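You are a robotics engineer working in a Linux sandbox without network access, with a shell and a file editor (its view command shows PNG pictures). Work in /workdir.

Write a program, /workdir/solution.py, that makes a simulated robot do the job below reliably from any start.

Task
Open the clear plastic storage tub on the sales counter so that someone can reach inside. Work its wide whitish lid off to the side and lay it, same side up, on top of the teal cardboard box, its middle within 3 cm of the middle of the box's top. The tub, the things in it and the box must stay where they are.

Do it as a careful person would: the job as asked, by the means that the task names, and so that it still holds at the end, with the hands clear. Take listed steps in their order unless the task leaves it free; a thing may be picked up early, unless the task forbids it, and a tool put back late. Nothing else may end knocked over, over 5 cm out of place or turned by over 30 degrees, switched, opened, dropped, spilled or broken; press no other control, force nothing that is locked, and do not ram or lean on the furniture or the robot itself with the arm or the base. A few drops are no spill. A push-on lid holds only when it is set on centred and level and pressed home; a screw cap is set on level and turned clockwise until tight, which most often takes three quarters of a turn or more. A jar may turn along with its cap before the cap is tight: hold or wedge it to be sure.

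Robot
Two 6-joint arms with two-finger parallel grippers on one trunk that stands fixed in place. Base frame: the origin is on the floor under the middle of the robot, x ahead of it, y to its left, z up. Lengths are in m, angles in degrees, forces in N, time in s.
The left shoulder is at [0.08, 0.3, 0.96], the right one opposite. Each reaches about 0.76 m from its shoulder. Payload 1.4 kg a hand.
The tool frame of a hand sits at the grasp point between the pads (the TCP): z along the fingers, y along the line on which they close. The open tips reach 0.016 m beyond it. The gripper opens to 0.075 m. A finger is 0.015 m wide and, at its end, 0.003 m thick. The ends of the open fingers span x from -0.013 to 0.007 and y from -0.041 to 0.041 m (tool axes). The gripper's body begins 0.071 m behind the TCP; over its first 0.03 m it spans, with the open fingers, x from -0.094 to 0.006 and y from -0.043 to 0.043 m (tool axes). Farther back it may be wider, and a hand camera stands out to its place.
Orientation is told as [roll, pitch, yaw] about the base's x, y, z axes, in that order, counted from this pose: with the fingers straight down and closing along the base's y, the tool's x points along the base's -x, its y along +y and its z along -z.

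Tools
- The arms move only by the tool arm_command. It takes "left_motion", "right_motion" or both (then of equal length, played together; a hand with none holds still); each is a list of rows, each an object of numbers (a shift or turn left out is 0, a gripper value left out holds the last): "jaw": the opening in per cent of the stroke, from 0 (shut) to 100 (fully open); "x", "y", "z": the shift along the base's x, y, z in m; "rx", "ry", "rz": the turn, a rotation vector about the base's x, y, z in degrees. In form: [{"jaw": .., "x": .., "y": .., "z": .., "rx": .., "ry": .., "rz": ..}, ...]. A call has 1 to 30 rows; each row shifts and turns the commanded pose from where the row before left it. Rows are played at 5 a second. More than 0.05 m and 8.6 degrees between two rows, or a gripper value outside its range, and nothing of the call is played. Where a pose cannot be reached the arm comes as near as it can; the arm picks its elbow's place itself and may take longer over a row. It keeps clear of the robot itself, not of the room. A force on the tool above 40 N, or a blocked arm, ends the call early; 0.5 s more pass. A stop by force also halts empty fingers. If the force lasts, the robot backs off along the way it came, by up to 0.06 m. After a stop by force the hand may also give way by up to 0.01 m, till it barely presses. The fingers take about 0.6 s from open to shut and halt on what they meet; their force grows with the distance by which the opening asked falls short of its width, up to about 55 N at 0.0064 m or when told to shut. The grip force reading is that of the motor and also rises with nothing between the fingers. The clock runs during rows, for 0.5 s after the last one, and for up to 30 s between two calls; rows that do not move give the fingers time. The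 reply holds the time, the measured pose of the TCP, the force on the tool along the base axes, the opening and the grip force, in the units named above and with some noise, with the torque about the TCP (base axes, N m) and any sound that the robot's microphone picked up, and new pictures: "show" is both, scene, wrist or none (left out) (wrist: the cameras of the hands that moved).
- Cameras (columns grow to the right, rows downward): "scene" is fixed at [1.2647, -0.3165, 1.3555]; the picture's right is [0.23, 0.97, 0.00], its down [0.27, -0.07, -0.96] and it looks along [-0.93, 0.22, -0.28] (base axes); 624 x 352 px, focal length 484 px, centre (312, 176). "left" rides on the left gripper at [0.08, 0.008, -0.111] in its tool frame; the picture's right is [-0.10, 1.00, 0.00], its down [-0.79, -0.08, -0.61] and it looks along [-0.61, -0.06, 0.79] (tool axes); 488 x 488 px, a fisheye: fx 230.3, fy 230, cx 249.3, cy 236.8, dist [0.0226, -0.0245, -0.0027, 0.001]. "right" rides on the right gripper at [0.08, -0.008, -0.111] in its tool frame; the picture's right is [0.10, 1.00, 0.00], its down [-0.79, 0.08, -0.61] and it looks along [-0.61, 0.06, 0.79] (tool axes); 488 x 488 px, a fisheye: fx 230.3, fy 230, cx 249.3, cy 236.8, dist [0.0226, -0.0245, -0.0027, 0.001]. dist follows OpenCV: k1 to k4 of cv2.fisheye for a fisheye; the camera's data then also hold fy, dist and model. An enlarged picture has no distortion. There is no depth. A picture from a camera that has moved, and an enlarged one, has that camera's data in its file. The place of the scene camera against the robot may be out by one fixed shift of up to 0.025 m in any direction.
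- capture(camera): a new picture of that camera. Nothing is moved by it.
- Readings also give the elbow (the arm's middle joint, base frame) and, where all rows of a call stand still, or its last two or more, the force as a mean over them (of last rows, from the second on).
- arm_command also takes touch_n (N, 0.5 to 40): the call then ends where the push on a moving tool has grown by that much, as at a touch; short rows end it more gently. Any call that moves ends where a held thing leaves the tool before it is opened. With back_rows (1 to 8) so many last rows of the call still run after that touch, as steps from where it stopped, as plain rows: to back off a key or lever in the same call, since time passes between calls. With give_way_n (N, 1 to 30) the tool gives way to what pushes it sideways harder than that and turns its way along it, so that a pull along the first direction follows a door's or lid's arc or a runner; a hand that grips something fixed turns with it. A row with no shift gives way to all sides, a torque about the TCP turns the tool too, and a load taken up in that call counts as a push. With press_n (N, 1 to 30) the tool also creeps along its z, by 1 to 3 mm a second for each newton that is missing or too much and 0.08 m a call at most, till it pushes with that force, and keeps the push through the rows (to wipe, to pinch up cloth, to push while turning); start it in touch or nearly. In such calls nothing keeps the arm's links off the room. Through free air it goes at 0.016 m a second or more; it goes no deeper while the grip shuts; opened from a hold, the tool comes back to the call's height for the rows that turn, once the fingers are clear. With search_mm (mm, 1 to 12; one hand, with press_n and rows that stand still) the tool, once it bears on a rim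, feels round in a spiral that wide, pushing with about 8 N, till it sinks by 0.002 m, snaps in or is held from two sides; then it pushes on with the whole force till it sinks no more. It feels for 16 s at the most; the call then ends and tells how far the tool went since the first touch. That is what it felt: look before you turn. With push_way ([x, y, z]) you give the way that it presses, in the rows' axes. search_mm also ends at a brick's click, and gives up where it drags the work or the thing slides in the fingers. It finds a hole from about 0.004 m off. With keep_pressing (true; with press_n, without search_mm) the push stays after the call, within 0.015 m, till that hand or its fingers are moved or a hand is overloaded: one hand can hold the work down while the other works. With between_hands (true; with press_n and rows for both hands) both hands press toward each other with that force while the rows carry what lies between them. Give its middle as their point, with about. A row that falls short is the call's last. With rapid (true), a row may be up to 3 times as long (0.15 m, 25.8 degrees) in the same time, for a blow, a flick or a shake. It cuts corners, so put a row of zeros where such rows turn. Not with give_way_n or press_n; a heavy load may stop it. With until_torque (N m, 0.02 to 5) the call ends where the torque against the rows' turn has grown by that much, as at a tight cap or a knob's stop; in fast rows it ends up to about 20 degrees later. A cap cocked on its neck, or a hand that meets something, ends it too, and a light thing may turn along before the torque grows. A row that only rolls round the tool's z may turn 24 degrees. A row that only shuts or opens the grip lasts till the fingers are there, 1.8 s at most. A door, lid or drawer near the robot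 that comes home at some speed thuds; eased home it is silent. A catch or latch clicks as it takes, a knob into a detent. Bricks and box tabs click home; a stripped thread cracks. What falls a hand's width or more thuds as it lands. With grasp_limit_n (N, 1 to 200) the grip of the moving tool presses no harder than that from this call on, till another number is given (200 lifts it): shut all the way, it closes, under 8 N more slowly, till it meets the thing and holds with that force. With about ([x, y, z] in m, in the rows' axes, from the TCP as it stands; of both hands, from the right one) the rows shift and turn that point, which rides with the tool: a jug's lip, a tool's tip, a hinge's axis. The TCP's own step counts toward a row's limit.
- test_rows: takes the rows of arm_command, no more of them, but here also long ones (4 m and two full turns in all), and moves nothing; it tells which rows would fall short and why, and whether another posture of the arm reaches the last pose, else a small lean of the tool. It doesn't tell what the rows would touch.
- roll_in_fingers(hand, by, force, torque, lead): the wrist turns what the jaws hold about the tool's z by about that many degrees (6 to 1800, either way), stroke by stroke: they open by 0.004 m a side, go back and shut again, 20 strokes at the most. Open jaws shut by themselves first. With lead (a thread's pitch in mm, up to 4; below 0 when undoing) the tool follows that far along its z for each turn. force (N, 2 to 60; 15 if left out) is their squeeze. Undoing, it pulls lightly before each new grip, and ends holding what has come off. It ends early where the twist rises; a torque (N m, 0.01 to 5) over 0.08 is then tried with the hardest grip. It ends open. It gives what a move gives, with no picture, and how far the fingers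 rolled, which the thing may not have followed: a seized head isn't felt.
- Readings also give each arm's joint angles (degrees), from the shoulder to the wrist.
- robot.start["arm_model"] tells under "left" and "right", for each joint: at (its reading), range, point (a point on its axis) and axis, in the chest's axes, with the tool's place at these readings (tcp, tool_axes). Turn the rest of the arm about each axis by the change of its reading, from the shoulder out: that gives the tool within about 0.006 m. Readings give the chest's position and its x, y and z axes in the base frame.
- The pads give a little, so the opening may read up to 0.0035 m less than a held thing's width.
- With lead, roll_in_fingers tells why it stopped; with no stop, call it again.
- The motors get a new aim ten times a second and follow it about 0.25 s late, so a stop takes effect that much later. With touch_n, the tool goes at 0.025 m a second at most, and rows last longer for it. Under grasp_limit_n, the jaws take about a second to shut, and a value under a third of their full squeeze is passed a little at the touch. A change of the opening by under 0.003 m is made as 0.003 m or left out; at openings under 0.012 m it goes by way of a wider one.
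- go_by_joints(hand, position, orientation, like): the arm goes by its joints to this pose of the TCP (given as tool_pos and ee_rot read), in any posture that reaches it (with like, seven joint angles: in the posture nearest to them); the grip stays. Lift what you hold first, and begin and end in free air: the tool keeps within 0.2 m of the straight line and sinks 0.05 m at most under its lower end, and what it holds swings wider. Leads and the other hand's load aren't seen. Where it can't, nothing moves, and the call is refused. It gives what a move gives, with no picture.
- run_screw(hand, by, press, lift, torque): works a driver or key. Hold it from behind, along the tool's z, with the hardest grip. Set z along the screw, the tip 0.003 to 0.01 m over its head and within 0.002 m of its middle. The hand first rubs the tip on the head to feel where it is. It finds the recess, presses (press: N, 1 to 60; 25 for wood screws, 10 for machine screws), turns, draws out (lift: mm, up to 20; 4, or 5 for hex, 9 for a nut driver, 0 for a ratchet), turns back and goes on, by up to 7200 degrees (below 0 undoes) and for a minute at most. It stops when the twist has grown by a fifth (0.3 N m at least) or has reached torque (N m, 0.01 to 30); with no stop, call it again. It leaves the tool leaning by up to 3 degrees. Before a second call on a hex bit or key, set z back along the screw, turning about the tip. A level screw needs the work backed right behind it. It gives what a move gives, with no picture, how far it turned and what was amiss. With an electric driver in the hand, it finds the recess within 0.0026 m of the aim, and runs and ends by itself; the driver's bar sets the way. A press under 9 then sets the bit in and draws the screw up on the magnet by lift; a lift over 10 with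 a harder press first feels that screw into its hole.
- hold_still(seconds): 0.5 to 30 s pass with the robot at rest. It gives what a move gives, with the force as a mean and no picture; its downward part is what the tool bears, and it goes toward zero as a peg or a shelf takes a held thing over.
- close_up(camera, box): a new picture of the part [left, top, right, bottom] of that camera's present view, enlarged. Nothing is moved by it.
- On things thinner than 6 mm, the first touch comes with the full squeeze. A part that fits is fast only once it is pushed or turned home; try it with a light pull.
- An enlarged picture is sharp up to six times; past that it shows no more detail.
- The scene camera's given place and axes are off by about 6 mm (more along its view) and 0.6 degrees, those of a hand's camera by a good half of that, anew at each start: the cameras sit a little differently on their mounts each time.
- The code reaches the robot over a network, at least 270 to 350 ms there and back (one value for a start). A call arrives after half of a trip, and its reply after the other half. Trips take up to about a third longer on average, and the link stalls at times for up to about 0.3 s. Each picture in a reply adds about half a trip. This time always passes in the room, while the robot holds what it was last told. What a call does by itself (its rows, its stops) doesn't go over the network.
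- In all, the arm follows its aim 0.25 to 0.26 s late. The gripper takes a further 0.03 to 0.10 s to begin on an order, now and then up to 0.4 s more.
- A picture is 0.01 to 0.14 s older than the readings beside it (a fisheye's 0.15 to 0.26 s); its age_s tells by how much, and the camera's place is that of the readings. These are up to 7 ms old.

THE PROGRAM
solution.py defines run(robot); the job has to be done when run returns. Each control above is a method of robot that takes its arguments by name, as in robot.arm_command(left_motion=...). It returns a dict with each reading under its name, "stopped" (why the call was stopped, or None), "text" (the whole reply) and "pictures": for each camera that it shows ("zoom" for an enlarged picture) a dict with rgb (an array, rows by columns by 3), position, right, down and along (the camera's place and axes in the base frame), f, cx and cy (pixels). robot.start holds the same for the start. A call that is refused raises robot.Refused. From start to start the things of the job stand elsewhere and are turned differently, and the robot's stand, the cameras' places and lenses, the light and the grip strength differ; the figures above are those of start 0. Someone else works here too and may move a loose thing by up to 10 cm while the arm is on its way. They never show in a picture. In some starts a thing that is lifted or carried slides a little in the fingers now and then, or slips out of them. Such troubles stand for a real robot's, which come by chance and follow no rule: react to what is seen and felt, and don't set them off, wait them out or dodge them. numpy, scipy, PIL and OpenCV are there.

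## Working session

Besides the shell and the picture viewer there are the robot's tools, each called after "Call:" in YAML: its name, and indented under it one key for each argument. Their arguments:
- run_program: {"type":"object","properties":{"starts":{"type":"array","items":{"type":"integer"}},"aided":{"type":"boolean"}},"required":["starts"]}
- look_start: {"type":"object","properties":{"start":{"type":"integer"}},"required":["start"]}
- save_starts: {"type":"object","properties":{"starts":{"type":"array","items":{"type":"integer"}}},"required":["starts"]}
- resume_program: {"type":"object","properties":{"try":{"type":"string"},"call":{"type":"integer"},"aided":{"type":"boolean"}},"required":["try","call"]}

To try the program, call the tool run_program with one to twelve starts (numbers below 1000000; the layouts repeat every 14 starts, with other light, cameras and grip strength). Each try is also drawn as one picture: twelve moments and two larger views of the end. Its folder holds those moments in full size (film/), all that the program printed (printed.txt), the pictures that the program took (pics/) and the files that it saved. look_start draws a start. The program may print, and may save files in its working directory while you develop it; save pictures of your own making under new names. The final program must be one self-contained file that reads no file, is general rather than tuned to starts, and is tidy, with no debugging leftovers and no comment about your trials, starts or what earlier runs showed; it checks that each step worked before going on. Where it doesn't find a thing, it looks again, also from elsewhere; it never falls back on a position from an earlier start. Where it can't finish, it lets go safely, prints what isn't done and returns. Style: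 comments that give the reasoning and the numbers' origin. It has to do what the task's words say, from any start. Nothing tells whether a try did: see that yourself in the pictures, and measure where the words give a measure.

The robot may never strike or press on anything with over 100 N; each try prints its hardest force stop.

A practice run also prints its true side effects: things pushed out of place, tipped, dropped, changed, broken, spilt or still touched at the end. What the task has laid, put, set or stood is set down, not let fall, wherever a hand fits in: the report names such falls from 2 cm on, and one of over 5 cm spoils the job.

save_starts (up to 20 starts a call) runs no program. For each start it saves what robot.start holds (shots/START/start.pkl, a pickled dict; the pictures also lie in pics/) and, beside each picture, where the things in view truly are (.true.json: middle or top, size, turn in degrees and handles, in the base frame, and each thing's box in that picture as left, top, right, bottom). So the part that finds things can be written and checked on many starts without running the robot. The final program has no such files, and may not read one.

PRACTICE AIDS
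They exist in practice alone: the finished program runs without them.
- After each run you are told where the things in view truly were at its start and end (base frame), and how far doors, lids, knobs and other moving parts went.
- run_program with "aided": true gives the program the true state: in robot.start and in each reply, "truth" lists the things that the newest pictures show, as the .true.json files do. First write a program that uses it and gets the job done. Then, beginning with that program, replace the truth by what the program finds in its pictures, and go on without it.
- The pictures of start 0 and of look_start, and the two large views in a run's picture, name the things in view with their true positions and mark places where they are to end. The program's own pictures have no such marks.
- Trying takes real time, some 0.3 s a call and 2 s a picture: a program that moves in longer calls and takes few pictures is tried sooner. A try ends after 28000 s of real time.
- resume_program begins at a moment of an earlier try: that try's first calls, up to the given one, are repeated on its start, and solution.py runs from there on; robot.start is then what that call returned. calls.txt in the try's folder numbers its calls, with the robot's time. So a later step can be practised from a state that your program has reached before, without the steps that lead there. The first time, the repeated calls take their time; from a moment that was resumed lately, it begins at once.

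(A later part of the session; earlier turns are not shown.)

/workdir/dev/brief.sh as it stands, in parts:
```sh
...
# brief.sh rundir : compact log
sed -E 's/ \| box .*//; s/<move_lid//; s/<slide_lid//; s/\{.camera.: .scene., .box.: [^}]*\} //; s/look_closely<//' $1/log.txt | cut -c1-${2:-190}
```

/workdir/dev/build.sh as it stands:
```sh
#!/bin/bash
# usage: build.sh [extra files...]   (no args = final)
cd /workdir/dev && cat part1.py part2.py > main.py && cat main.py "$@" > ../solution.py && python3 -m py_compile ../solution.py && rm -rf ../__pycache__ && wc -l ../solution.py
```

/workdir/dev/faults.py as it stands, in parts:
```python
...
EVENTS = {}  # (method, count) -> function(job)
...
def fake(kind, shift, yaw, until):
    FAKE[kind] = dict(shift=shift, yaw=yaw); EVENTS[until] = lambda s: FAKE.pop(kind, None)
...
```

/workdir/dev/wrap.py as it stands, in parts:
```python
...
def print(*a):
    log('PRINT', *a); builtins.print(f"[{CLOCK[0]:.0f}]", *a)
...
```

```bash
cd /workdir; grep -E "locate|PRINT|correct|contrast" runs/042_start7002/log.txt | sed -E 's/\[624 352\] //; s/<move_lid//; s/ F \[.*//' | cut -c1-150
```

```text
[   0.0]    locate lid score 0.94 pos [0.6105 0.1564 1.0286] yaw 0.4 tilt 0.1 from-exp [ 60.5 156.4  -6.9] err [10.5  6.4 -6.4] 0.4 (3.7s)
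[   0.0]    locate lid score 0.93 pos [0.6096 0.1555 1.029 ] yaw 0.1 tilt 0.3 from-exp [-0.9 -0.9  0.4] err [ 9.6  5.5 -6. ] 0.1 (1.7s)
[   0.0]    top_contrast 0.995755
[   0.0] PRINT LOW CONTRAST 1.0 [0.6096 0.1555 1.029 ] 0.93
[   0.0]    locate box score 0.91 pos [ 0.6379 -0.2773  0.9696] yaw -81.1 tilt 0.1 from-exp [  87.9 -277.3   -5.4] err [11.9  7.7 -5.4] -0.1 (4.2s)
[   0.0]    locate box score 0.95 pos [ 0.6376 -0.2777  0.9698] yaw -81.0 tilt 0.1 from-exp [-0.3 -0.4  0.2] err [11.6  7.3 -5.2] -0.0 (2.6s)
[  25.9]    locate lid score 0.92 pos [0.6096 0.1553 1.0289] yaw 0.1 tilt 0.3 from-exp [-0.  -0.2 -0.1] err [ 9.6  5.3 -6.1] 0.1 (1.3s)
[  25.9]    locate lid fish score 0.93 pos [0.5974 0.1531 1.0249] yaw 0.5 tilt 3.5 from-exp [-12.3  -2.4  -4.1] err [ -2.6   3.1 -10.1] 0.5 (2.2s)
[  25.9]    correct left [5.  1.9 1.2] [ 0.4 -3.3 -0.4]
[  32.2]    locate lid score 0.90 pos [0.6095 0.1551 1.0289] yaw 0.1 tilt 0.3 from-exp [-0.1 -0.4 -0. ] err [ 9.5  5.1 -6.1] 0.1 (1.1s)
[  41.0]    locate lid score 0.79 pos [0.5619 0.1611 1.0278] yaw 0.1 tilt 0.2 from-exp [-18.7   5.7  -1.1] err [ 8.9  8.1 -7.2] 0.1 (1.1s)
[  43.8]    locate lid score 0.76 pos [0.5542 0.1585 1.0269] yaw -0.2 tilt 0.3 from-exp [-2.5  0.3 -1. ] err [ 9.2  9.5 -8.1] -0.2 (1.1s)
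[  52.2]    locate lid score 0.84 pos [0.5539 0.1602 1.0267] yaw -0.2 tilt 0.1 from-exp [-0.3  1.7 -0.2] err [ 9.9 11.2 -8.3] 0.8 (1.2s)
[  52.2]    locate box score 0.96 pos [ 0.6376 -0.2778  0.9698] yaw -81.0 tilt 0.2 from-exp [-0. -0. -0.] err [11.6  7.2 -5.2] -0.0 (1.4s)
[  66.6]    locate lid score 0.86 pos [0.5547 0.1624 1.0258] yaw -0.3 tilt 0.1 from-exp [ 0.8  2.2 -0.9] err [10.7 13.4 -9.2] 0.7 (1.4s)
[  66.6]    locate lid fish score 0.76 pos [0.5468 0.157  1.0618] yaw 2.6 tilt 7.0 from-exp [-7.1 -3.2 35.2] err [ 2.8  8.  26.8] 3.6 (2.5s)
[  66.6]    correct right [ 18.6  15.2 -19.2] [-2.7  6.5 -2.9]
[  72.5]    locate lid score 0.86 pos [0.5546 0.1621 1.0259] yaw -0.3 tilt 0.0 from-exp [ 0.7  1.8 -0.8] err [10.6 13.1 -9.1] 0.7 (1.3s)
[  72.5]    locate lid fish score 0.74 pos [0.545  0.1618 1.0395] yaw -0.7 tilt 1.5 from-exp [-8.9  1.5 12.8] err [ 1.  12.8  4.5] 0.3 (2.2s)
[  78.4]    locate lid score 0.80 pos [0.5544 0.1615 1.0262] yaw -0.1 tilt 0.1 from-exp [ 0.5  1.3 -0.5] err [10.4 12.5 -8.8] 0.9 (1.4s)
[  78.4]    locate lid fish score 0.85 pos [0.5505 0.1569 1.026 ] yaw -1.3 tilt 2.7 from-exp [-3.4 -3.4 -0.6] err [ 6.5  7.9 -9. ] -0.3 (2.2s)
[  78.4]    correct right [ 19.2  12.3 -25.9] [-1.   4.5 -1.8]
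[  78.4]    locate box score 0.96 pos [ 0.6377 -0.2777  0.9697] yaw -81.0 tilt 0.1 from-exp [ 0.1  0.1 -0.1] err [11.7  7.3 -5.3] -0.0 (1.3s)
[  91.8]    locate box score 0.95 pos [ 0.6377 -0.2777  0.9697] yaw -81.0 tilt 0.1 from-exp [-0. -0.  0.] err [11.7  7.3 -5.3] -0.0 (1.3s)
[  95.2]    locate lid score 0.88 pos [0.5546 0.1618 1.026 ] yaw -0.3 tilt 0.0 from-exp [ 0.7  1.6 -0.7] err [10.6 12.8 -9. ] 0.7 (1.1s)
[ 106.1]    locate lid score 0.95 pos [0.5557 0.1581 1.0906] yaw -0.4 tilt 1.9 from-exp [ 1.3 -2.7  3.9] err [10.7  9.1 -7.4] 0.6 (1.5s)
[ 106.1]    locate box score 0.95 pos [ 0.6377 -0.2776  0.9697] yaw -81.0 tilt 0.1 from-exp [ 0.  0. -0.] err [11.7  7.4 -5.3] -0.0 (1.3s)
[ 106.1]    locate rim score 0.70 pos [0.6113 0.1938 1.0224] yaw 0.9 tilt 1.4 from-exp [ 1.7 38.3 -2.1] err [11.3 43.8 47.4] 0.9 (1.2s)
[ 106.1]    locate rim score 0.72 pos [0.6081 0.2026 1.0248] yaw 0.3 tilt 0.0 from-exp [-1.5 47.1  0.4] err [ 8.1 52.6 49.8] 0.3 (1.4s)
[ 106.1]    locate rim score 0.69 pos [0.591  0.204  1.0245] yaw -16.6 tilt 0.1 from-exp [-17.1   1.4  -0.3] err [-9.  54.  49.5] -16.6 (1.3s)
[ 122.5]    locate lid score 0.83 pos [ 0.6428 -0.2877  1.122 ] yaw 19.8 tilt 3.8 from-exp [ 5.7 -2.3 25.2] err [ 8.8  3.3 -2. ] -0.2 (1.9s)
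[ 122.5]    locate box score 0.49 pos [ 0.6377 -0.2775  0.9696] yaw -81.3 tilt 0.1 from-exp [-0.   0.1 -0.1] err [11.7  7.5 -5.4] -0.3 (1.4s)
[ 128.2]    locate lid score 0.74 pos [ 0.6432 -0.274   1.0623] yaw 24.5 tilt 0.7 from-exp [ 5.4  4.7 -4.6] err [14.2 13.  -8.7] 0.5 (1.8s)
[ 128.2]    locate box score 0.29 pos [ 0.6382 -0.2775  0.9692] yaw -79.4 tilt 0.1 from-exp [ 0.5  0.2 -0.6] err [12.2  7.5 -5.8] 1.6 (1.6s)
[ 128.2]    locate box score 0.22 pos [ 0.6389 -0.2784  0.9696] yaw -75.7 tilt 0.1 from-exp [ 1.2 -0.7 -0.2] err [12.9  6.6 -5.4] 5.3 (1.6s)
[ 142.4]    locate lid score 0.93 pos [ 0.637  -0.2814  1.0311] yaw 24.5 tilt 0.2 from-exp [-2.6 -4.1  4.2] err [11.   6.6 -4.9] 0.5 (1.6s)
[ 142.4]    locate box score 0.29 pos [ 0.6393 -0.2762  0.97  ] yaw -78.1 tilt 0.3 from-exp [1.6 1.4 0.2] err [13.3  8.8 -5. ] 2.9 (1.4s)
[ 142.4]    locate box score 0.26 pos [ 0.6404 -0.2757  0.9698] yaw -76.7 tilt 0.1 from-exp [2.7 2.  0.1] err [14.4  9.3 -5.2] 4.3 (1.4s)
[ 160.0]    locate lid score 0.92 pos [ 0.6367 -0.2827  1.0318] yaw 24.6 tilt 0.2 from-exp [-0.7 -2.3  1.6] err [10.7  5.3 -3.2] 0.6 (1.1s)
[ 160.0]    locate box score 0.91 pos [ 0.638  -0.2769  0.969 ] yaw -81.0 tilt 0.2 from-exp [ 0.3  0.7 -0.7] err [12.   8.1 -6. ] -0.0 (1.6s)
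[ 160.0]    locate rim score 0.72 pos [0.6157 0.178  1.0161] yaw -0.4 tilt 1.1 from-exp [ 6.1 22.6 -8.3] err [15.7 28.  41.1] -0.4 (1.2s)
[ 160.0]    locate rim score 0.60 pos [0.6072 0.1476 1.0255] yaw 0.5 tilt 0.1 from-exp [-2.5 -7.9  1.1] err [ 7.2 -2.4 50.5] 0.5 (1.4s)
[ 160.0]    locate rim score 0.75 pos [0.6158 0.1784 1.0161] yaw -0.4 tilt 1.2 from-exp [ 8.6 30.8 -9.4] err [15.8 28.4 41.1] -0.4 (1.2s)
[ 160.0] PRINT Done: the lid lies on the box, 2 mm from its middle.
```

```bash
cd /workdir/dev && cp part1.py part1_v7.py; cp part2.py part2_v7.py; head -9 sc3.py > sc6.py; sed -i '/^def scenario/,$d' sc6.py; cat >> sc6.py <<'E'
def scenario(n):
    if n in (3, 2): print('O only the lid moved'); EVENTS['look_around', 2] = closed_belief
    if n in (6, 9): print('Q lid lost'); EVENTS['set_lid_on_box', 1] = throw_away
    if n == 1: print('E tub moved just before the touch'); fake('lid', (-0.07, 0.04), -10, ('confirm_lid', 2))
E
cat sc6.py; ./build.sh wrap.py faults.py sc6.py
```

```text
BIAS = [0.0]
_fit = fit
def fit(view, guess, expected, spread, others):
    if expected.kind is not BOX or view.fisheye is not None or not BIAS[0]: return _fit(view, guess, expected, spread, others)
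    off = unit(guess.pos + 0.055 * UP - view.eye) * BIAS[0]
    t = _fit(view, guess, Thing(BOX, expected.moved(-off)), spread, others)
    return Thing(BOX, t.moved(off), t.score, t.eye)
def scenario(n):
    if n in (3, 2): print('O only the lid moved'); EVENTS['look_around', 2] = closed_belief
    if n in (6, 9): print('Q lid lost'); EVENTS['set_lid_on_box', 1] = throw_away
    if n == 1: print('E tub moved just before the touch'); fake('lid', (-0.07, 0.04), -10, ('confirm_lid', 2))
1266 ../solution.py
```

Call:
run_program:
  starts: [3,7002,6,9,1]
  aided: true

```text
start 3: the program ran to its end; ended at 0 s after 0 calls; force stops 0; side effects: none; picture: runs/043_start3/film.png
truly, at the start (base frame, m): storage tub lid middle [0.55, 0.15, 1.035], turned -90.0 degrees; quiz game box middle [0.556, -0.137, 0.975], turned 93.0 degrees; calculator middle [0.49, 0.41, 0.93], turned -85.0 degrees; till void key middle [0.366, 0.581, 1.096], slid to -0.0 (shut 0.0, open 0.002); clear storage tub middle [0.55, 0.15, 0.975], turned -90.0 degrees; bandana middle [0.481, -0.691, 0.92], its own corners [[0.336, -0.544, 0.921], [0.333, -0.825, 0.921], [0.617, -0.833, 0.921], [0.62, -0.551, 0.921]], 100% lying open; till cash drawer middle [0.345, 0.7, 0.956], slid to 0.0 (shut 0.0, open 0.3)
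truly, at the end (base frame, m): storage tub lid middle [0.55, 0.15, 1.035], turned -90.0 degrees; quiz game box middle [0.556, -0.137, 0.975], turned 93.0 degrees; calculator middle [0.49, 0.41, 0.93], turned -85.0 degrees; till void key middle [0.366, 0.581, 1.096], slid to -0.0 (shut 0.0, open 0.002); clear storage tub middle [0.55, 0.15, 0.975], turned -90.0 degrees; bandana middle [0.481, -0.691, 0.92], its own corners [[0.336, -0.544, 0.921], [0.333, -0.825, 0.921], [0.617, -0.833, 0.921], [0.62, -0.551, 0.921]], 100% lying open; till cash drawer middle [0.345, 0.7, 0.956], slid to 0.0 (shut 0.0, open 0.3)
truly, parts that move: till void key slides from 0 (shut) to 2 (open) mm: -0 at the start, -0 to -0 on the way, -0 at the end; till cash drawer slides from 0 (shut) to 300 (open) mm: 0 at the start, 0 to 0 on the way, 0 at the end
[0] O only the lid moved
[0] CRASH Traceback (most recent call last):
  File "solution.py", line 1198, in run
    _run(spy)
    ~~~~^^^^^
  File "solution.py", line 1254, in _run
    scenario(layout)
    ~~~~~~~~^^^^^^^^
  File "solution.py", line 1264, in scenario
    if n in (3, 2): print('O only the lid moved'); EVENTS['look_around', 2] = closed_belief
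                                                                              ^^^^^^^^^^^^^
NameError: name 'closed_belief' is not defined

start 7002: the program ran to its end; ended at 0 s after 0 calls; force stops 0; side effects: none; picture: runs/043_start7002/film.png
truly, at the start (base frame, m): storage tub lid middle [0.6, 0.15, 1.035], turned -90.0 degrees; quiz game box middle [0.626, -0.285, 0.975], turned 99.0 degrees; calculator middle [0.527, 0.41, 0.93], turned -85.0 degrees; till void key middle [0.416, 0.581, 1.096], slid to -0.0 (shut 0.0, open 0.002); clear storage tub middle [0.6, 0.15, 0.975], turned -90.0 degrees; bandana middle [0.531, -0.691, 0.92], its own corners [[0.386, -0.544, 0.921], [0.383, -0.825, 0.921], [0.667, -0.833, 0.921], [0.67, -0.551, 0.921]], 100% lying open; till cash drawer middle [0.395, 0.7, 0.956], slid to 0.0 (shut 0.0, open 0.3)
truly, at the end (base frame, m): storage tub lid middle [0.6, 0.15, 1.035], turned -90.0 degrees; quiz game box middle [0.626, -0.285, 0.975], turned 99.0 degrees; calculator middle [0.527, 0.41, 0.93], turned -85.0 degrees; till void key middle [0.416, 0.581, 1.096], slid to -0.0 (shut 0.0, open 0.002); clear storage tub middle [0.6, 0.15, 0.975], turned -90.0 degrees; bandana middle [0.531, -0.691, 0.92], its own corners [[0.386, -0.544, 0.921], [0.383, -0.825, 0.921], [0.667, -0.833, 0.921], [0.67, -0.551, 0.921]], 100% lying open; till cash drawer middle [0.395, 0.7, 0.956], slid to 0.0 (shut 0.0, open 0.3)
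truly, parts that move: till void key slides from 0 (shut) to 2 (open) mm: -0 at the start, -0 to -0 on the way, -0 at the end; till cash drawer slides from 0 (shut) to 300 (open) mm: 0 at the start, 0 to 0 on the way, 0 at the end
[0] O only the lid moved
[0] CRASH Traceback (most recent call last):
  File "solution.py", line 1198, in run
    _run(spy)
    ~~~~^^^^^
  File "solution.py", line 1254, in _run
    scenario(layout)
    ~~~~~~~~^^^^^^^^
  File "solution.py", line 1264, in scenario
    if n in (3, 2): print('O only the lid moved'); EVENTS['look_around', 2] = closed_belief
                                                                              ^^^^^^^^^^^^^
NameError: name 'closed_belief' is not defined

start 6: the program ran to its end; ended at 0 s after 0 calls; force stops 0; side effects: none; picture: runs/043_start6/film.png
truly, at the start (base frame, m): storage tub lid middle [0.55, 0.25, 1.035], turned -90.0 degrees; quiz game box middle [0.609, -0.239, 0.975], turned 34.0 degrees; calculator middle [0.45, 0.439, 0.93], turned -85.0 degrees; clear storage tub middle [0.55, 0.25, 0.975], turned -90.0 degrees; bandana middle [0.481, -0.591, 0.92], its own corners [[0.336, -0.444, 0.921], [0.333, -0.725, 0.921], [0.617, -0.733, 0.921], [0.62, -0.451, 0.921]], 100% lying open
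truly, at the end (base frame, m): storage tub lid middle [0.55, 0.25, 1.035], turned -90.0 degrees; quiz game box middle [0.609, -0.239, 0.975], turned 34.0 degrees; calculator middle [0.45, 0.439, 0.93], turned -85.0 degrees; clear storage tub middle [0.55, 0.25, 0.975], turned -90.0 degrees; bandana middle [0.481, -0.591, 0.92], its own corners [[0.336, -0.444, 0.921], [0.333, -0.725, 0.921], [0.617, -0.733, 0.921], [0.62, -0.451, 0.921]], 100% lying open
[0] Q lid lost
[0] CRASH Traceback (most recent call last):
  File "solution.py", line 1198, in run
    _run(spy)
    ~~~~^^^^^
  File "solution.py", line 1254, in _run
    scenario(layout)
    ~~~~~~~~^^^^^^^^
  File "solution.py", line 1265, in scenario
    if n in (6, 9): print('Q lid lost'); EVENTS['set_lid_on_box', 1] = throw_away
                                                                       ^^^^^^^^^^
NameError: name 'throw_away' is not defined

start 9: the program ran to its end; ended at 0 s after 0 calls; force stops 0; side effects: none; picture: runs/043_start9/film.png
truly, at the start (base frame, m): storage tub lid middle [0.55, 0.15, 1.035], turned -90.0 degrees; quiz game box middle [0.537, -0.113, 0.975], turned 43.0 degrees; calculator middle [0.45, 0.366, 0.93], turned -85.0 degrees; clear storage tub middle [0.55, 0.15, 0.975], turned -90.0 degrees; bandana middle [0.481, -0.691, 0.92], its own corners [[0.336, -0.544, 0.921], [0.333, -0.825, 0.921], [0.617, -0.833, 0.921], [0.62, -0.551, 0.921]], 100% lying open; till cash drawer middle [0.345, 0.7, 0.956], slid to 0.0 (shut 0.0, open 0.3)
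truly, at the end (base frame, m): storage tub lid middle [0.55, 0.15, 1.035], turned -90.0 degrees; quiz game box middle [0.537, -0.113, 0.975], turned 43.0 degrees; calculator middle [0.45, 0.366, 0.93], turned -85.0 degrees; clear storage tub middle [0.55, 0.15, 0.975], turned -90.0 degrees; bandana middle [0.481, -0.691, 0.92], its own corners [[0.336, -0.544, 0.921], [0.333, -0.825, 0.921], [0.617, -0.833, 0.921], [0.62, -0.551, 0.921]], 100% lying open; till cash drawer middle [0.345, 0.7, 0.956], slid to 0.0 (shut 0.0, open 0.3)
truly, parts that move: till cash drawer slides from 0 (shut) to 300 (open) mm: 0 at the start, 0 to 0 on the way, 0 at the end
[0] Q lid lost
[0] CRASH Traceback (most recent call last):
  File "solution.py", line 1198, in run
    _run(spy)
    ~~~~^^^^^
  File "solution.py", line 1254, in _run
    scenario(layout)
    ~~~~~~~~^^^^^^^^
  File "solution.py", line 1265, in scenario
    if n in (6, 9): print('Q lid lost'); EVENTS['set_lid_on_box', 1] = throw_away
                                                                       ^^^^^^^^^^
NameError: name 'throw_away' is not defined

start 1: the program ran to its end; ended at 160 s after 86 calls; force stops 0; side effects: none; picture: runs/043_start1/film.png
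truly, at the start (base frame, m): storage tub lid middle [0.55, 0.15, 1.035], turned -90.0 degrees; quiz game box middle [0.571, -0.126, 0.975], turned -142.0 degrees; calculator middle [0.355, 0.41, 0.93], turned -85.0 degrees; clear storage tub middle [0.55, 0.15, 0.975], turned -90.0 degrees; bandana middle [0.481, -0.691, 0.92], its own corners [[0.336, -0.544, 0.921], [0.333, -0.825, 0.921], [0.617, -0.833, 0.921], [0.62, -0.551, 0.921]], 100% lying open; till cash drawer middle [0.345, 0.7, 0.956], slid to 0.0 (shut 0.0, open 0.3)
truly, at the end (base frame, m): storage tub lid middle [0.574, -0.125, 1.035], turned -95.0 degrees; quiz game box middle [0.571, -0.126, 0.975], turned -142.0 degrees; calculator middle [0.355, 0.41, 0.93], turned -85.0 degrees; wooden block middle [0.533, 0.188, 0.979], turned -92.0 degrees; wooden block middle [0.531, 0.157, 0.979], turned -92.0 degrees; desk sign middle [0.592, 0.167, 0.988], turned -95.0 degrees; clear storage tub middle [0.55, 0.15, 0.975], turned -90.0 degrees; bandana middle [0.481, -0.691, 0.92], its own corners [[0.336, -0.544, 0.921], [0.333, -0.825, 0.921], [0.617, -0.833, 0.921], [0.62, -0.551, 0.921]], 100% lying open
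truly, parts that move: till cash drawer slides from 0 (shut) to 300 (open) mm: 0 at the start, 0 to 0 on the way, 0 at the end; till cash key slides from 0 (shut) to 2 (open) mm: -0 at the start, -0 to -0 on the way, -0 at the end; till void key slides from 0 (shut) to 2 (open) mm: -0 at the start, -0 to -0 on the way, -0 at the end
[0] E tub moved just before the touch
[0] LOW CONTRAST 1.0 [0.473  0.2011 1.0385] 0.95
[24] FAULT at confirm_lid 2
[29] Looking again, as the lid is no longer where it was.
[29] tub CHANGED [0.473  0.2011 0.978 ] [0.536  0.1703 0.975 ] 0.0
[156] Done: the lid lies on the box, 3 mm from its middle.
```

Call:
save_starts:
  starts: [8000,8001,8002,8003,8004,8005,8006,8007,8008,8009,8010,8011,8012,8013,8014,8015,8016,8017,8018,8019]

```text
shots/8000: start.pkl, pics/000_scene.true.json, pics/000_right.true.json, pics/000_left.true.json
shots/8001: start.pkl, pics/000_scene.true.json, pics/000_right.true.json, pics/000_left.true.json
shots/8002: start.pkl, pics/000_scene.true.json, pics/000_right.true.json, pics/000_left.true.json
shots/8003: start.pkl, pics/000_scene.true.json, pics/000_right.true.json, pics/000_left.true.json
shots/8004: start.pkl, pics/000_scene.true.json, pics/000_right.true.json, pics/000_left.true.json
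shots/8005: start.pkl, pics/000_scene.true.json, pics/000_right.true.json, pics/000_left.true.json
shots/8006: start.pkl, pics/000_scene.true.json, pics/000_right.true.json, pics/000_left.true.json
shots/8007: start.pkl, pics/000_scene.true.json, pics/000_right.true.json, pics/000_left.true.json
shots/8008: start.pkl, pics/000_scene.true.json, pics/000_right.true.json, pics/000_left.true.json
shots/8009: start.pkl, pics/000_scene.true.json, pics/000_right.true.json, pics/000_left.true.json
shots/8010: start.pkl, pics/000_scene.true.json, pics/000_right.true.json, pics/000_left.true.json
shots/8011: start.pkl, pics/000_scene.true.json, pics/000_right.true.json, pics/000_left.true.json
shots/8012: start.pkl, pics/000_scene.true.json, pics/000_right.true.json, pics/000_left.true.json
shots/8013: start.pkl, pics/000_scene.true.json, pics/000_right.true.json, pics/000_left.true.json
shots/8014: start.pkl, pics/000_scene.true.json, pics/000_right.true.json, pics/000_left.true.json
shots/8015: start.pkl, pics/000_scene.true.json, pics/000_right.true.json, pics/000_left.true.json
shots/8016: start.pkl, pics/000_scene.true.json, pics/000_right.true.json, pics/000_left.true.json
shots/8017: start.pkl, pics/000_scene.true.json, pics/000_right.true.json, pics/000_left.true.json
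shots/8018: start.pkl, pics/000_scene.true.json, pics/000_right.true.json, pics/000_left.true.json
shots/8019: start.pkl, pics/000_scene.true.json, pics/000_right.true.json, pics/000_left.true.json
```

```bash
cd /workdir; ls; ls dev; cat dev/build.sh; wc -l dev/part1.py dev/part2.py
```

```text
dev
pics
runs
shots
solution.py
start0
tab.py
aided1.py
base.py
brief.sh
build.sh
dbg.py
ds.py
e1.py
e2.py
e3.py
e4.py
e5.py
faults.py
final_v4.py
heldset.pkl
heldset.py
kin.py
main.py
mont.py
part1.py
part1_v1.py
part1_v2.py
part1_v3.py
part1_v4.py
part1_v5.py
part1_v6.py
part1_v7.py
part2.py
part2_v1.py
part2_v2.py
part2_v3.py
part2_v4.py
part2_v5.py
part2_v6.py
part2_v7.py
ratio0.pkl
ratio1.pkl
sc1.py
sc2.py
sc3.py
sc4.py
sc5.py
sc6.py
sumlog.py
survey.pkl
survey2.pkl
t1.py
t10.py
t11.py
t12.py
t13.py
t14.py
t15.py
t16.py
t17.py
t18.py
t19.py
t2.py
t20.py
t21.py
t3.py
t4.py
t5.py
t6.py
t7.py
t8.py
t9.py
tubset.pkl
u1.py
u10.py
u11.py
u12.py
u13.py
u14.py
u2.py
u3.py
u4.py
u5.py
u6.py
u7.py
u8.py
u9.py
vis.py
vis_old.py
w1.py
w2.py
w3.py
w4.py
w5.py
w6.py
w7.py
wrap.py
#!/bin/bash
# usage: build.sh [extra files...]   (no args = final)
cd /workdir/dev && cat part1.py part2.py > main.py && cat main.py "$@" > ../solution.py && python3 -m py_compile ../solution.py && rm -rf ../__pycache__ && wc -l ../solution.py
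  435 dev/part1.py
  689 dev/part2.py
 1124 total
```

```bash
cd /workdir; cat dev/part1.py
```

```text
"""Open the storage tub: take its lid off and lay it on the teal box.

The lid is far wider than the jaws and stands out only 3 mm over the tub, so it
cannot be gripped as it lies. Therefore:

1. The left fingertips press on the lid's middle and draw it off to the side,
   until it overhangs the tub.
2. The right hand, fingers level, takes the overhang by its two faces.
3. It carries the lid over the box, sets it down, lets go and backs away.

Things are found by fitting their known shapes to the edges in a picture. All
places are kept as the scene camera sees them: its own error is then the same
for lid and box and drops out. Each hand learns how its readings differ from
that frame by looking at the lid with its own camera. Before each step the
program looks afresh and picks the step from what it sees, so a thing that was
moved, or a step that failed, is simply dealt with in the next round.

Lengths are in m, angles in degrees.
"""

from collections import namedtuple
from itertools import product

import cv2
import numpy as np
from scipy.spatial.transform import Rotation


class Trouble(Exception):
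    """A step did not work out."""


def ask(robot, control, **arguments):
    """Call one of the robot's controls; a refusal is a trouble like any other."""
    try:
        return getattr(robot, control)(**arguments)
    except robot.Refused as refusal:
        raise Trouble(f"{control} was refused ({refusal})") from refusal


# ------------------------------------------------------------------ geometry

AXES = np.eye(3)
UP = AXES[2]


def norm(vectors):
    return np.linalg.norm(vectors, axis=-1)


def unit(vectors):
    return vectors / (norm(vectors)[..., None] + 1e-12)


def flat(vector):
    return vector * (1, 1, 0)


def turn(rotation_vector):
    return Rotation.from_rotvec(rotation_vector, degrees=True).as_matrix()


def turn_of(matrix):
    return Rotation.from_matrix(matrix).as_rotvec(degrees=True)


def about_up(angle):
    return turn(angle * UP)


def heading(vector):
    return np.degrees(np.arctan2(vector[1], vector[0]))


def wrap(angle):
    return (angle + 180) % 360 - 180


def ramp(value, low, high):
    return np.clip((value - low) / (high - low), 0, 1)


def lattice(reach, step):
    """The points of a grid that goes out from zero by reach[i] along axis i."""
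    counts = [int(r / step + 1e-6) for r in reach]
    axes = [np.arange(-n, n + 1) * step for n in counts]
    return np.stack(np.meshgrid(*axes), -1).reshape(-1, len(reach))


class Pose:
    """A place and a rotation; a @ b takes b out of a's frame."""

    def __init__(self, pos, rot=AXES):
        self.pos, self.rot = np.array(pos, float), rot

    def __matmul__(self, other):
        return Pose(self.carry(other.pos), self.rot @ other.rot)

    def carry(self, points):
        return self.pos + points @ self.rot.T

    def inverse(self):
        return Pose(-self.pos @ self.rot, self.rot.T)

    def moved(self, shift):
        return Pose(self.pos + shift, self.rot)

    @property
    def yaw(self):
        return heading(self.rot[:, 0])

    @property
    def tilt(self):
        return np.degrees(np.arccos(min(1.0, self.rot[2, 2])))


# ---------------------------------------------------------------- the things

# Each thing is a block with rounded edges; these are their measured sizes. sure is the share
# of its edges that a fit must meet. A misplaced lid can still meet two of its four sides; the
# box's colour is its own, and clutter may hide its foot, so less will do there.
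Kind = namedtuple("Kind", "name size rounding sure", defaults=(0, 1))
LID = Kind("lid", np.array([0.206, 0.216, 0.011]), 0.004, 0.62)
BOX = Kind("box", np.array([0.110, 0.170, 0.110]), 0.0015, 0.45)
TUB = Kind("tub", np.array([0.200, 0.210, 0.110]), 0.020)
# Of the clear tub only the rim, a thin bright line, shows well enough to be fitted.
RIM = Kind("rim", np.array([0.200, 0.210, 0.002]), 0.001, 0.72)
LABEL_HEIGHT = 0.030  # a white label covers the foot of the box's two ends
COUNTER = 0.92  # height of the counter's top
LID_LIFT = (TUB.size[2] + LID.size[2]) / 2  # lid's middle over tub's or box's

# A block's twelve edges, each as its direction and the normals of its faces.
EDGES = np.array([(AXES[k], i * AXES[k - 2], j * AXES[k - 1])
                  for k, i, j in product(range(3), (-1, 1), (-1, 1))])


class Thing(Pose):
    """A block at a pose. score tells how well a picture from eye bore it out (up to 1);
    a pose that is only reckoned has none."""

    def __init__(self, kind, pose, score=0.0, eye=None):
        super().__init__(pose.pos, pose.rot)
        self.kind, self.score, self.eye = kind, score, eye

    def at_height(self, height):
        """Slid along the line of sight to a known height. Its distance, when told only by
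        its size in the picture, is out by 1 cm for each pixel in a hundred."""
        ray = self.pos + self.kind.size[2] / 2 * UP - self.eye
        slid = self.moved(ray * (height - self.pos[2]) / ray[2])
        return Thing(self.kind, slid, self.score, self.eye)

    def corners(self):
        return self.carry(np.array(list(product((-0.5, 0.5), repeat=3))) * self.kind.size)

    def hides(self, eye, points):
        """Which points lie behind it, or within 5 mm of that."""
        start, ray = (eye - self.pos) @ self.rot, (points - eye) @ self.rot + 1e-12
        half = self.kind.size / 2 + 0.005
        a, b = (-half - start) / ray, (half - start) / ray
        enters, leaves = np.minimum(a, b).max(-1), np.maximum(a, b).min(-1)
        return (enters < leaves) & (enters < 1) & (leaves > 0)

    def gap(self, points):
        """Seen from above, its least distance from the points; below 0 inside."""
        out = np.abs((points - self.pos) @ about_up(self.yaw))[..., :2] - self.kind.size[:2] / 2
        return np.min(norm(np.maximum(out, 0)) + np.minimum(out.max(-1), 0))


def tub_under(top):
    """The tub on which a lid, or its rim, would sit squarely."""
    lift = (TUB.size[2] + top.kind.size[2]) / 2
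    return Thing(TUB, Pose(top.pos - lift * UP, about_up(top.yaw)))


def rim_of(tub):
    return Thing(RIM, tub.moved((TUB.size[2] + RIM.size[2]) / 2 * UP))


# -------------------------------------------------------------------- seeing

def colour_cast(rgb):
    """Green over red of what is grey. Most of a room is warmer than grey and little of it
    greener, so the greys come near the top of the picture's ratios."""
    exposed = rgb[(rgb.min(-1) > 20) & (rgb.max(-1) < 250)]
    return np.percentile(exposed[:, 1] / exposed[:, 0], 85) if len(exposed) else 1.0


class View:
    """A picture and its camera. correction moves the camera to where it truly is;
    whole is the view of which this one is an enlarged part."""

    def __init__(self, picture, correction=Pose((0, 0, 0)), whole=None):
        self.rgb = cv2.GaussianBlur(np.asarray(picture["rgb"], np.float32), (0, 0), 0.7)
        self.size = np.array(self.rgb.shape[1::-1])
        self.eye = correction.carry(np.array(picture["position"]))
        self.axes = np.array([picture[k] for k in ("right", "down", "along")]) @ correction.rot.T
        self.focal = np.array([picture["f"], picture.get("fy", picture["f"])])
        self.middle = np.array([picture["cx"], picture["cy"]]) - 0.5
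        self.fisheye = picture["dist"] if picture.get("model") == "fisheye" else None
        self.cast = whole.cast if whole else colour_cast(self.rgb)

    def project(self, points):
        p = (points - self.eye) @ self.axes.T
        if self.fisheye is None:
            return p[..., :2] / np.maximum(p[..., 2:], 1e-3) * self.focal + self.middle
        angle = np.minimum(np.arctan2(norm(p[..., :2]), p[..., 2]), 1.5)[..., None]
        radius = angle * np.polyval([*self.fisheye[::-1], 1], angle ** 2)
        return unit(p[..., :2]) * radius * self.focal + self.middle

    def shows(self, pixels):
        inside = ((pixels > 2) & (pixels < self.size - 3)).all(-1)
        if self.fisheye is not None:  # its picture is a disc of about 62 degrees
            inside &= norm(pixels - self.middle) < 1.08 * self.focal[0]
        return inside

    def hidden(self, points, things):
        return np.any([np.zeros(points.shape[:-1], bool)]
                      + [thing.hides(self.eye, points) for thing in things], axis=0)

    def pixels_per_m(self, points):
        return self.focal[0] / norm(points - self.eye)

    def colour(self, pixels):
        row = np.asarray(pixels, np.float32).reshape(-1, 2)
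        sheet = np.resize(row, (len(row) // 1024 + 1, 1024, 2))  # remap limits a side's length
        rgb = cv2.remap(self.rgb, sheet, None, cv2.INTER_LINEAR, borderMode=cv2.BORDER_REPLICATE)
        return rgb.reshape(-1, 3)[:len(row)].reshape(*pixels.shape[:-1], 3)

    def outward(self, points, directions, middles):
        """In the picture, the direction across each edge and away from the thing's middle."""
        pixels = self.project(points)
        across = unit(self.project(points + 0.002 * directions) - pixels)[:, ::-1] * (-1, 1)
        return across * np.sign((across * (pixels - self.project(middles))).sum(1) + 1e-9)[:, None]


def white(rgb):
    """The weakest channel: high on lid and tub, low on the brown counter, last to saturate."""
    return rgb.min(-1)


def teal(rgb, view):
    """0 to 1 by the lead of green over red: 0.11 or more on the box, in shade as in full light,
    about 0 on grey and white, less on wood. The bounds on blue keep out pure greens and blues."""
    r, g, b = np.moveaxis(rgb * np.float32((view.cast, 1, 1)), -1, 0)
    return ramp((g - r) / (g + r + 12), 0.05, 0.14) * (0.5 * g < b) * (b < 1.25 * g + 4)


def edge_points(kind, spacing):
    """Points on the axes of the rounded edges that show well, and their edges' numbers."""
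    half = kind.size / 2 - kind.rounding
    points, numbers = [], []
    for number, (along, a, b) in enumerate(EDGES):
        middle, length = (a + b) * half, 2 * half @ along
        # The lid's underside fades into the tub, and a closed tub's top is under the lid.
        if kind is LID and middle[2] < 0 or kind is TUB and middle[2] > 0:
            continue
        # The lid's short upright corners tell its distance, so they count as 4 cm of edge.
        count = int(max(length, 0.04) / spacing)
        for share in (np.arange(count) + 0.5) / count - 0.5:
            point = middle + 0.94 * share * length * along
            if kind is RIM and (half - np.abs(point))[:2].max() < 0.013:  # its corners are round
                continue
            if kind is BOX and not along[1]:  # on its ends the teal stops at the label
                point[2] = max(point[2], LABEL_HEIGHT - half[2])
            points.append(point)
            numbers.append(number)
    return np.array(points), np.array(numbers)


def sight(kind, points, numbers, eye):
    """For an eye in the thing's frame: which edge points are on the outline, which on a
    crease between two faces in view, and where on the rounding each of them shows."""
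    along, a, b = np.moveaxis(EDGES[numbers], 1, 0)
    ray = eye[..., None, :] - points
    on_a, on_b = (ray * a).sum(-1), (ray * b).sum(-1)
    outline = (on_a > 0) != (on_b > 0)
    crease = (on_a > 0) & (on_b > 0) & ((kind is BOX) | (kind is LID) & (along[:, 2] == 0))
    grazed = np.abs(on_b)[..., None] * a + np.abs(on_a)[..., None] * b
    normals = unit(np.where(crease[..., None], a + b, grazed))
    return outline, crease, points + kind.rounding * normals


def standing_out(view, kind, places, rot, others):
    """For each place, how well the thing would stand out from what is around it (up to 1)."""
    points, numbers = edge_points(kind, 0.03)
    outline, crease, shown = sight(kind, points, numbers, (view.eye - places) @ rot)
    place, point = np.nonzero(outline | crease & (kind is LID))
    spots = places[place] + shown[place, point] @ rot.T
    pixels = view.project(spots)
    step = view.outward(spots, EDGES[numbers[point], 0] @ rot.T, places[place])
    step *= 0.007 * view.pixels_per_m(spots)[:, None]  # just over half a step of the grid
    inner, outer = view.colour(pixels - step), view.colour(pixels + step)
    if kind is BOX:
        contrast = teal(inner, view) - teal(outer, view)
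    else:
        contrast = np.clip(4 * (white(inner) - white(outer)) / (white(inner) + 20), -1, 1)
    contrast[view.hidden(spots, others) | ~view.shows(pixels)] = 0.3  # neither for nor against
    counts = np.maximum(np.bincount(place, minlength=len(places)), 1)
    return np.bincount(place, contrast, len(places)) / counts


def coloured_right(view, kind, places, others):
    """Whether the thing's top, at each of the places, would have its colour."""
    # Nine spots near enough to the middle to lie on the top however the thing is turned.
    top = np.c_[0.28 * kind.size[0] * lattice((1, 1), 1), np.full(9, kind.size[2] / 2)]
    spots = places[:, None] + top
    pixels = view.project(spots)
    rgb = view.colour(pixels)
    if kind is BOX:
        right = teal(rgb, view) > 0.5
    elif kind is LID:  # bright, pale and even
        shade = white(rgb)
        usual = np.median(shade, axis=1, keepdims=True)
        right = (shade > 70) & (shade > 0.55 * rgb.max(-1)) & (np.abs(shade - usual) < 0.2 * usual)
    else:
        right = True
    return ((right | view.hidden(spots, others)).mean(1) > 0.7) & view.shows(pixels[:, 4])


def top_contrast(view, lid):
    """How many times as bright a lid's top is as what shows below its near edges."""
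    points, numbers = edge_points(LID, 0.01)
    near = points[sight(LID, points, numbers, lid.inverse().carry(view.eye))[1]]
    top = view.project(lid.carry(near * (0.8, 0.8, 1)))
    below = view.project(lid.carry(near) - 0.02 * UP)
    ratios = (white(view.colour(top)) / (white(view.colour(below)) + 1))[view.shows(below)]
    return np.median(ratios) if len(ratios) else np.inf


def edge_strength(view, kind, lines, across, crease):
    """How much each pixel on the lines (run from inside outward) looks like the thing's edge.
    across is half an edge's blur, in pixels. 1 or more is a clear edge."""
    along = unit(across)[..., ::-1] * (-1.5, 1.5)

    def beside(steps):
        return np.mean([view.colour(lines + steps * across + k * along) for k in (-1, 0, 1)], 0)

    inner, outer = beside(-1), beside(1)
    if kind is BOX:
        within, beyond = teal(beside(-3), view), teal(beside(3), view)
        step = norm(inner - outer) / 30  # 30 levels of 255 are well over the cameras' grain
        return step * np.where(crease, 2 * within * beyond, within - beyond)
    top = np.maximum.accumulate(white(beside(-6)), axis=1) + 1
    drop = 10 * (white(inner) - white(outer)) / (top + 20)  # a tenth darker is a clear edge
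    # On a near edge the lid darkens in stages; only the first, off its top, is wanted.
    return drop * np.where(crease, ramp(white(inner) / top, 0.78, 0.93), 1)


def fit(view, guess, expected, spread, others):
    """Pull a guess onto the edges in the picture, by least squares in ever narrower bands."""
    kind = expected.kind
    points, numbers = edge_points(kind, 0.008)
    # Unknowns: shift and turn from the expected pose, and for each of the lid's near edges
    # the height at which its shading sets in (it varies with the light, by about 1.2 mm).
    state = np.r_[guess.pos - expected.pos, turn_of(guess.rot @ expected.rot.T), np.zeros(12)]
    prior = np.r_[spread.x, spread.y, spread.z, spread.tilt, spread.tilt, spread.yaw,
                  np.full(12, 0.0012)] ** -2.0
    steps = np.linspace(-1, 1, 41)
    # The widest band is a step of the search grid. It opens twice, since sides that were
    # out of its reach at first come within it once the others have been met.
    for band in np.array([12, 9, 7, 5, 12, 9, 7, 5, 4, 3, 3]) / 1000:
        pose = Pose(expected.pos + state[:3], turn(state[3:6]) @ expected.rot)
        outline, crease, shown = sight(kind, points, numbers, pose.inverse().carry(view.eye))
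        used = outline | crease
        shaded = np.eye(12)[numbers[used]] * (crease[used, None] & (kind is LID))
        spots = pose.carry(shown[used]) + np.outer(shaded @ state[6:], UP)
        pixels, scale = view.project(spots), view.pixels_per_m(spots)
        across = view.outward(spots, EDGES[numbers[used], 0] @ pose.rot.T, pose.pos)
        seen = view.shows(pixels) & ~view.hidden(spots, others)

        # Across each edge, take the strongest peak, near ones first.
        span = np.maximum(band * scale, 2.0)
        lines = pixels[:, None] + np.outer(span, steps)[..., None] * across[:, None]
        grain = np.maximum(1, scale / 1000)  # an edge is as sharp as a pixel or a millimetre
        blur = 0.8 * grain[:, None] * across
        strength = edge_strength(view, kind, lines, blur[:, None], crease[used, None])
        peaks = strength[:, 1:-1]
        peaks = peaks * (peaks >= np.maximum(strength[:, :-2], strength[:, 2:]))
        best = np.argmax(peaks * np.exp(-0.8 * steps[1:-1] ** 2), axis=1)
        trust = np.clip(peaks[np.arange(len(best)), best], 0, 1) * seen
        miss = span * steps[best + 1]

        moves = [*AXES, *(np.radians(np.cross(axis, spots - pose.pos)) for axis in AXES)]
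        slopes = np.transpose([((view.project(spots + 1e-4 * move) - pixels) * across).sum(1) * 1e4
                               for move in moves])
        slopes = np.c_[slopes, shaded * slopes[:, 2:3]]
        change = np.zeros(len(state))
        for share in (0.6, 0.4, 0.3, 0.25):  # points that disagree with the rest fade out
            weight = trust / (1 + ((miss - slopes @ change) / (share * span)) ** 2) ** 2
            change = np.linalg.solve(slopes.T @ (weight[:, None] * slopes) + np.diag(prior),
                                     slopes.T @ (weight * miss) - prior * state)
        state += change

    # The share of the edges in view that were met, less a little for an unlikely pose.
    # With under 40 % of them in view it is marked down: one corner proves nothing.
    met = (trust > 0.2) * np.exp(-0.5 * ((miss - slopes @ change) / grain) ** 2)
    score = met.sum() / max(seen.sum(), 0.4 * len(seen), 1)
    score -= 0.03 * np.log1p(prior @ state ** 2 / 4)
    pose = Pose(expected.pos + state[:3], turn(state[3:6]) @ expected.rot)
    return Thing(kind, pose, score, view.eye)


# How far a thing may be from where it is expected (standard deviations).
Spread = namedtuple("Spread", "x y z tilt yaw")


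def locate(view, expected, spread, others=()):
    """The likely poses of a thing, the best first. others may stand in front of it."""
    kind = expected.kind
    # A grid of 12 mm and 7 degrees at most brings every edge within the fit's widest band.
    step = 0.008 if max(spread[:3]) < 0.015 else 0.012
    places = expected.pos + lattice(3 * np.array(spread[:3]), step)
    places = places[coloured_right(view, kind, places, others)]
    guesses = [expected]
    if len(places):
        rots = [turn([*tilt, 0]) @ about_up(yaw) @ expected.rot
                for tilt in lattice([2 * spread.tilt] * 2, 5)
                for yaw in lattice([min(2.5 * spread.yaw, 90)], 7)[:, 0]]
        contrast = np.array([standing_out(view, kind, places, rot, others) for rot in rots])
        ranks = np.argsort(-contrast, axis=None)[:3000]
        spots, turns = places[ranks % len(places)], ranks // len(places)
        # Some guesses far apart, against look-alikes; then some close by, against false edges.
        apart = np.array([[norm(turn_of(a @ b.T)) for b in rots] for a in rots])
        chosen = [0]
        for distance, angle in [(3.5 * step, 20)] * 5 + [(1.2 * step, 6)] * 8:
            alike = norm(spots[:, None] - spots[chosen]) < distance
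            alike &= apart[turns][:, turns[chosen]] < angle
            chosen += list(np.nonzero(~alike.any(1))[0][:1])
        guesses += [Pose(spots[k], rots[turns[k]]) for k in chosen]
    things = [fit(view, guess, expected, spread, others) for guess in guesses]
    # One side of the best may still have caught on a false edge: jog it each way.
    best = max(things, key=lambda thing: thing.score)
    things += [fit(view, best.moved(0.014 * way), expected, spread, others)
               for way in (*AXES, *-AXES)]
    return sorted(things, key=lambda thing: -thing.score)
```

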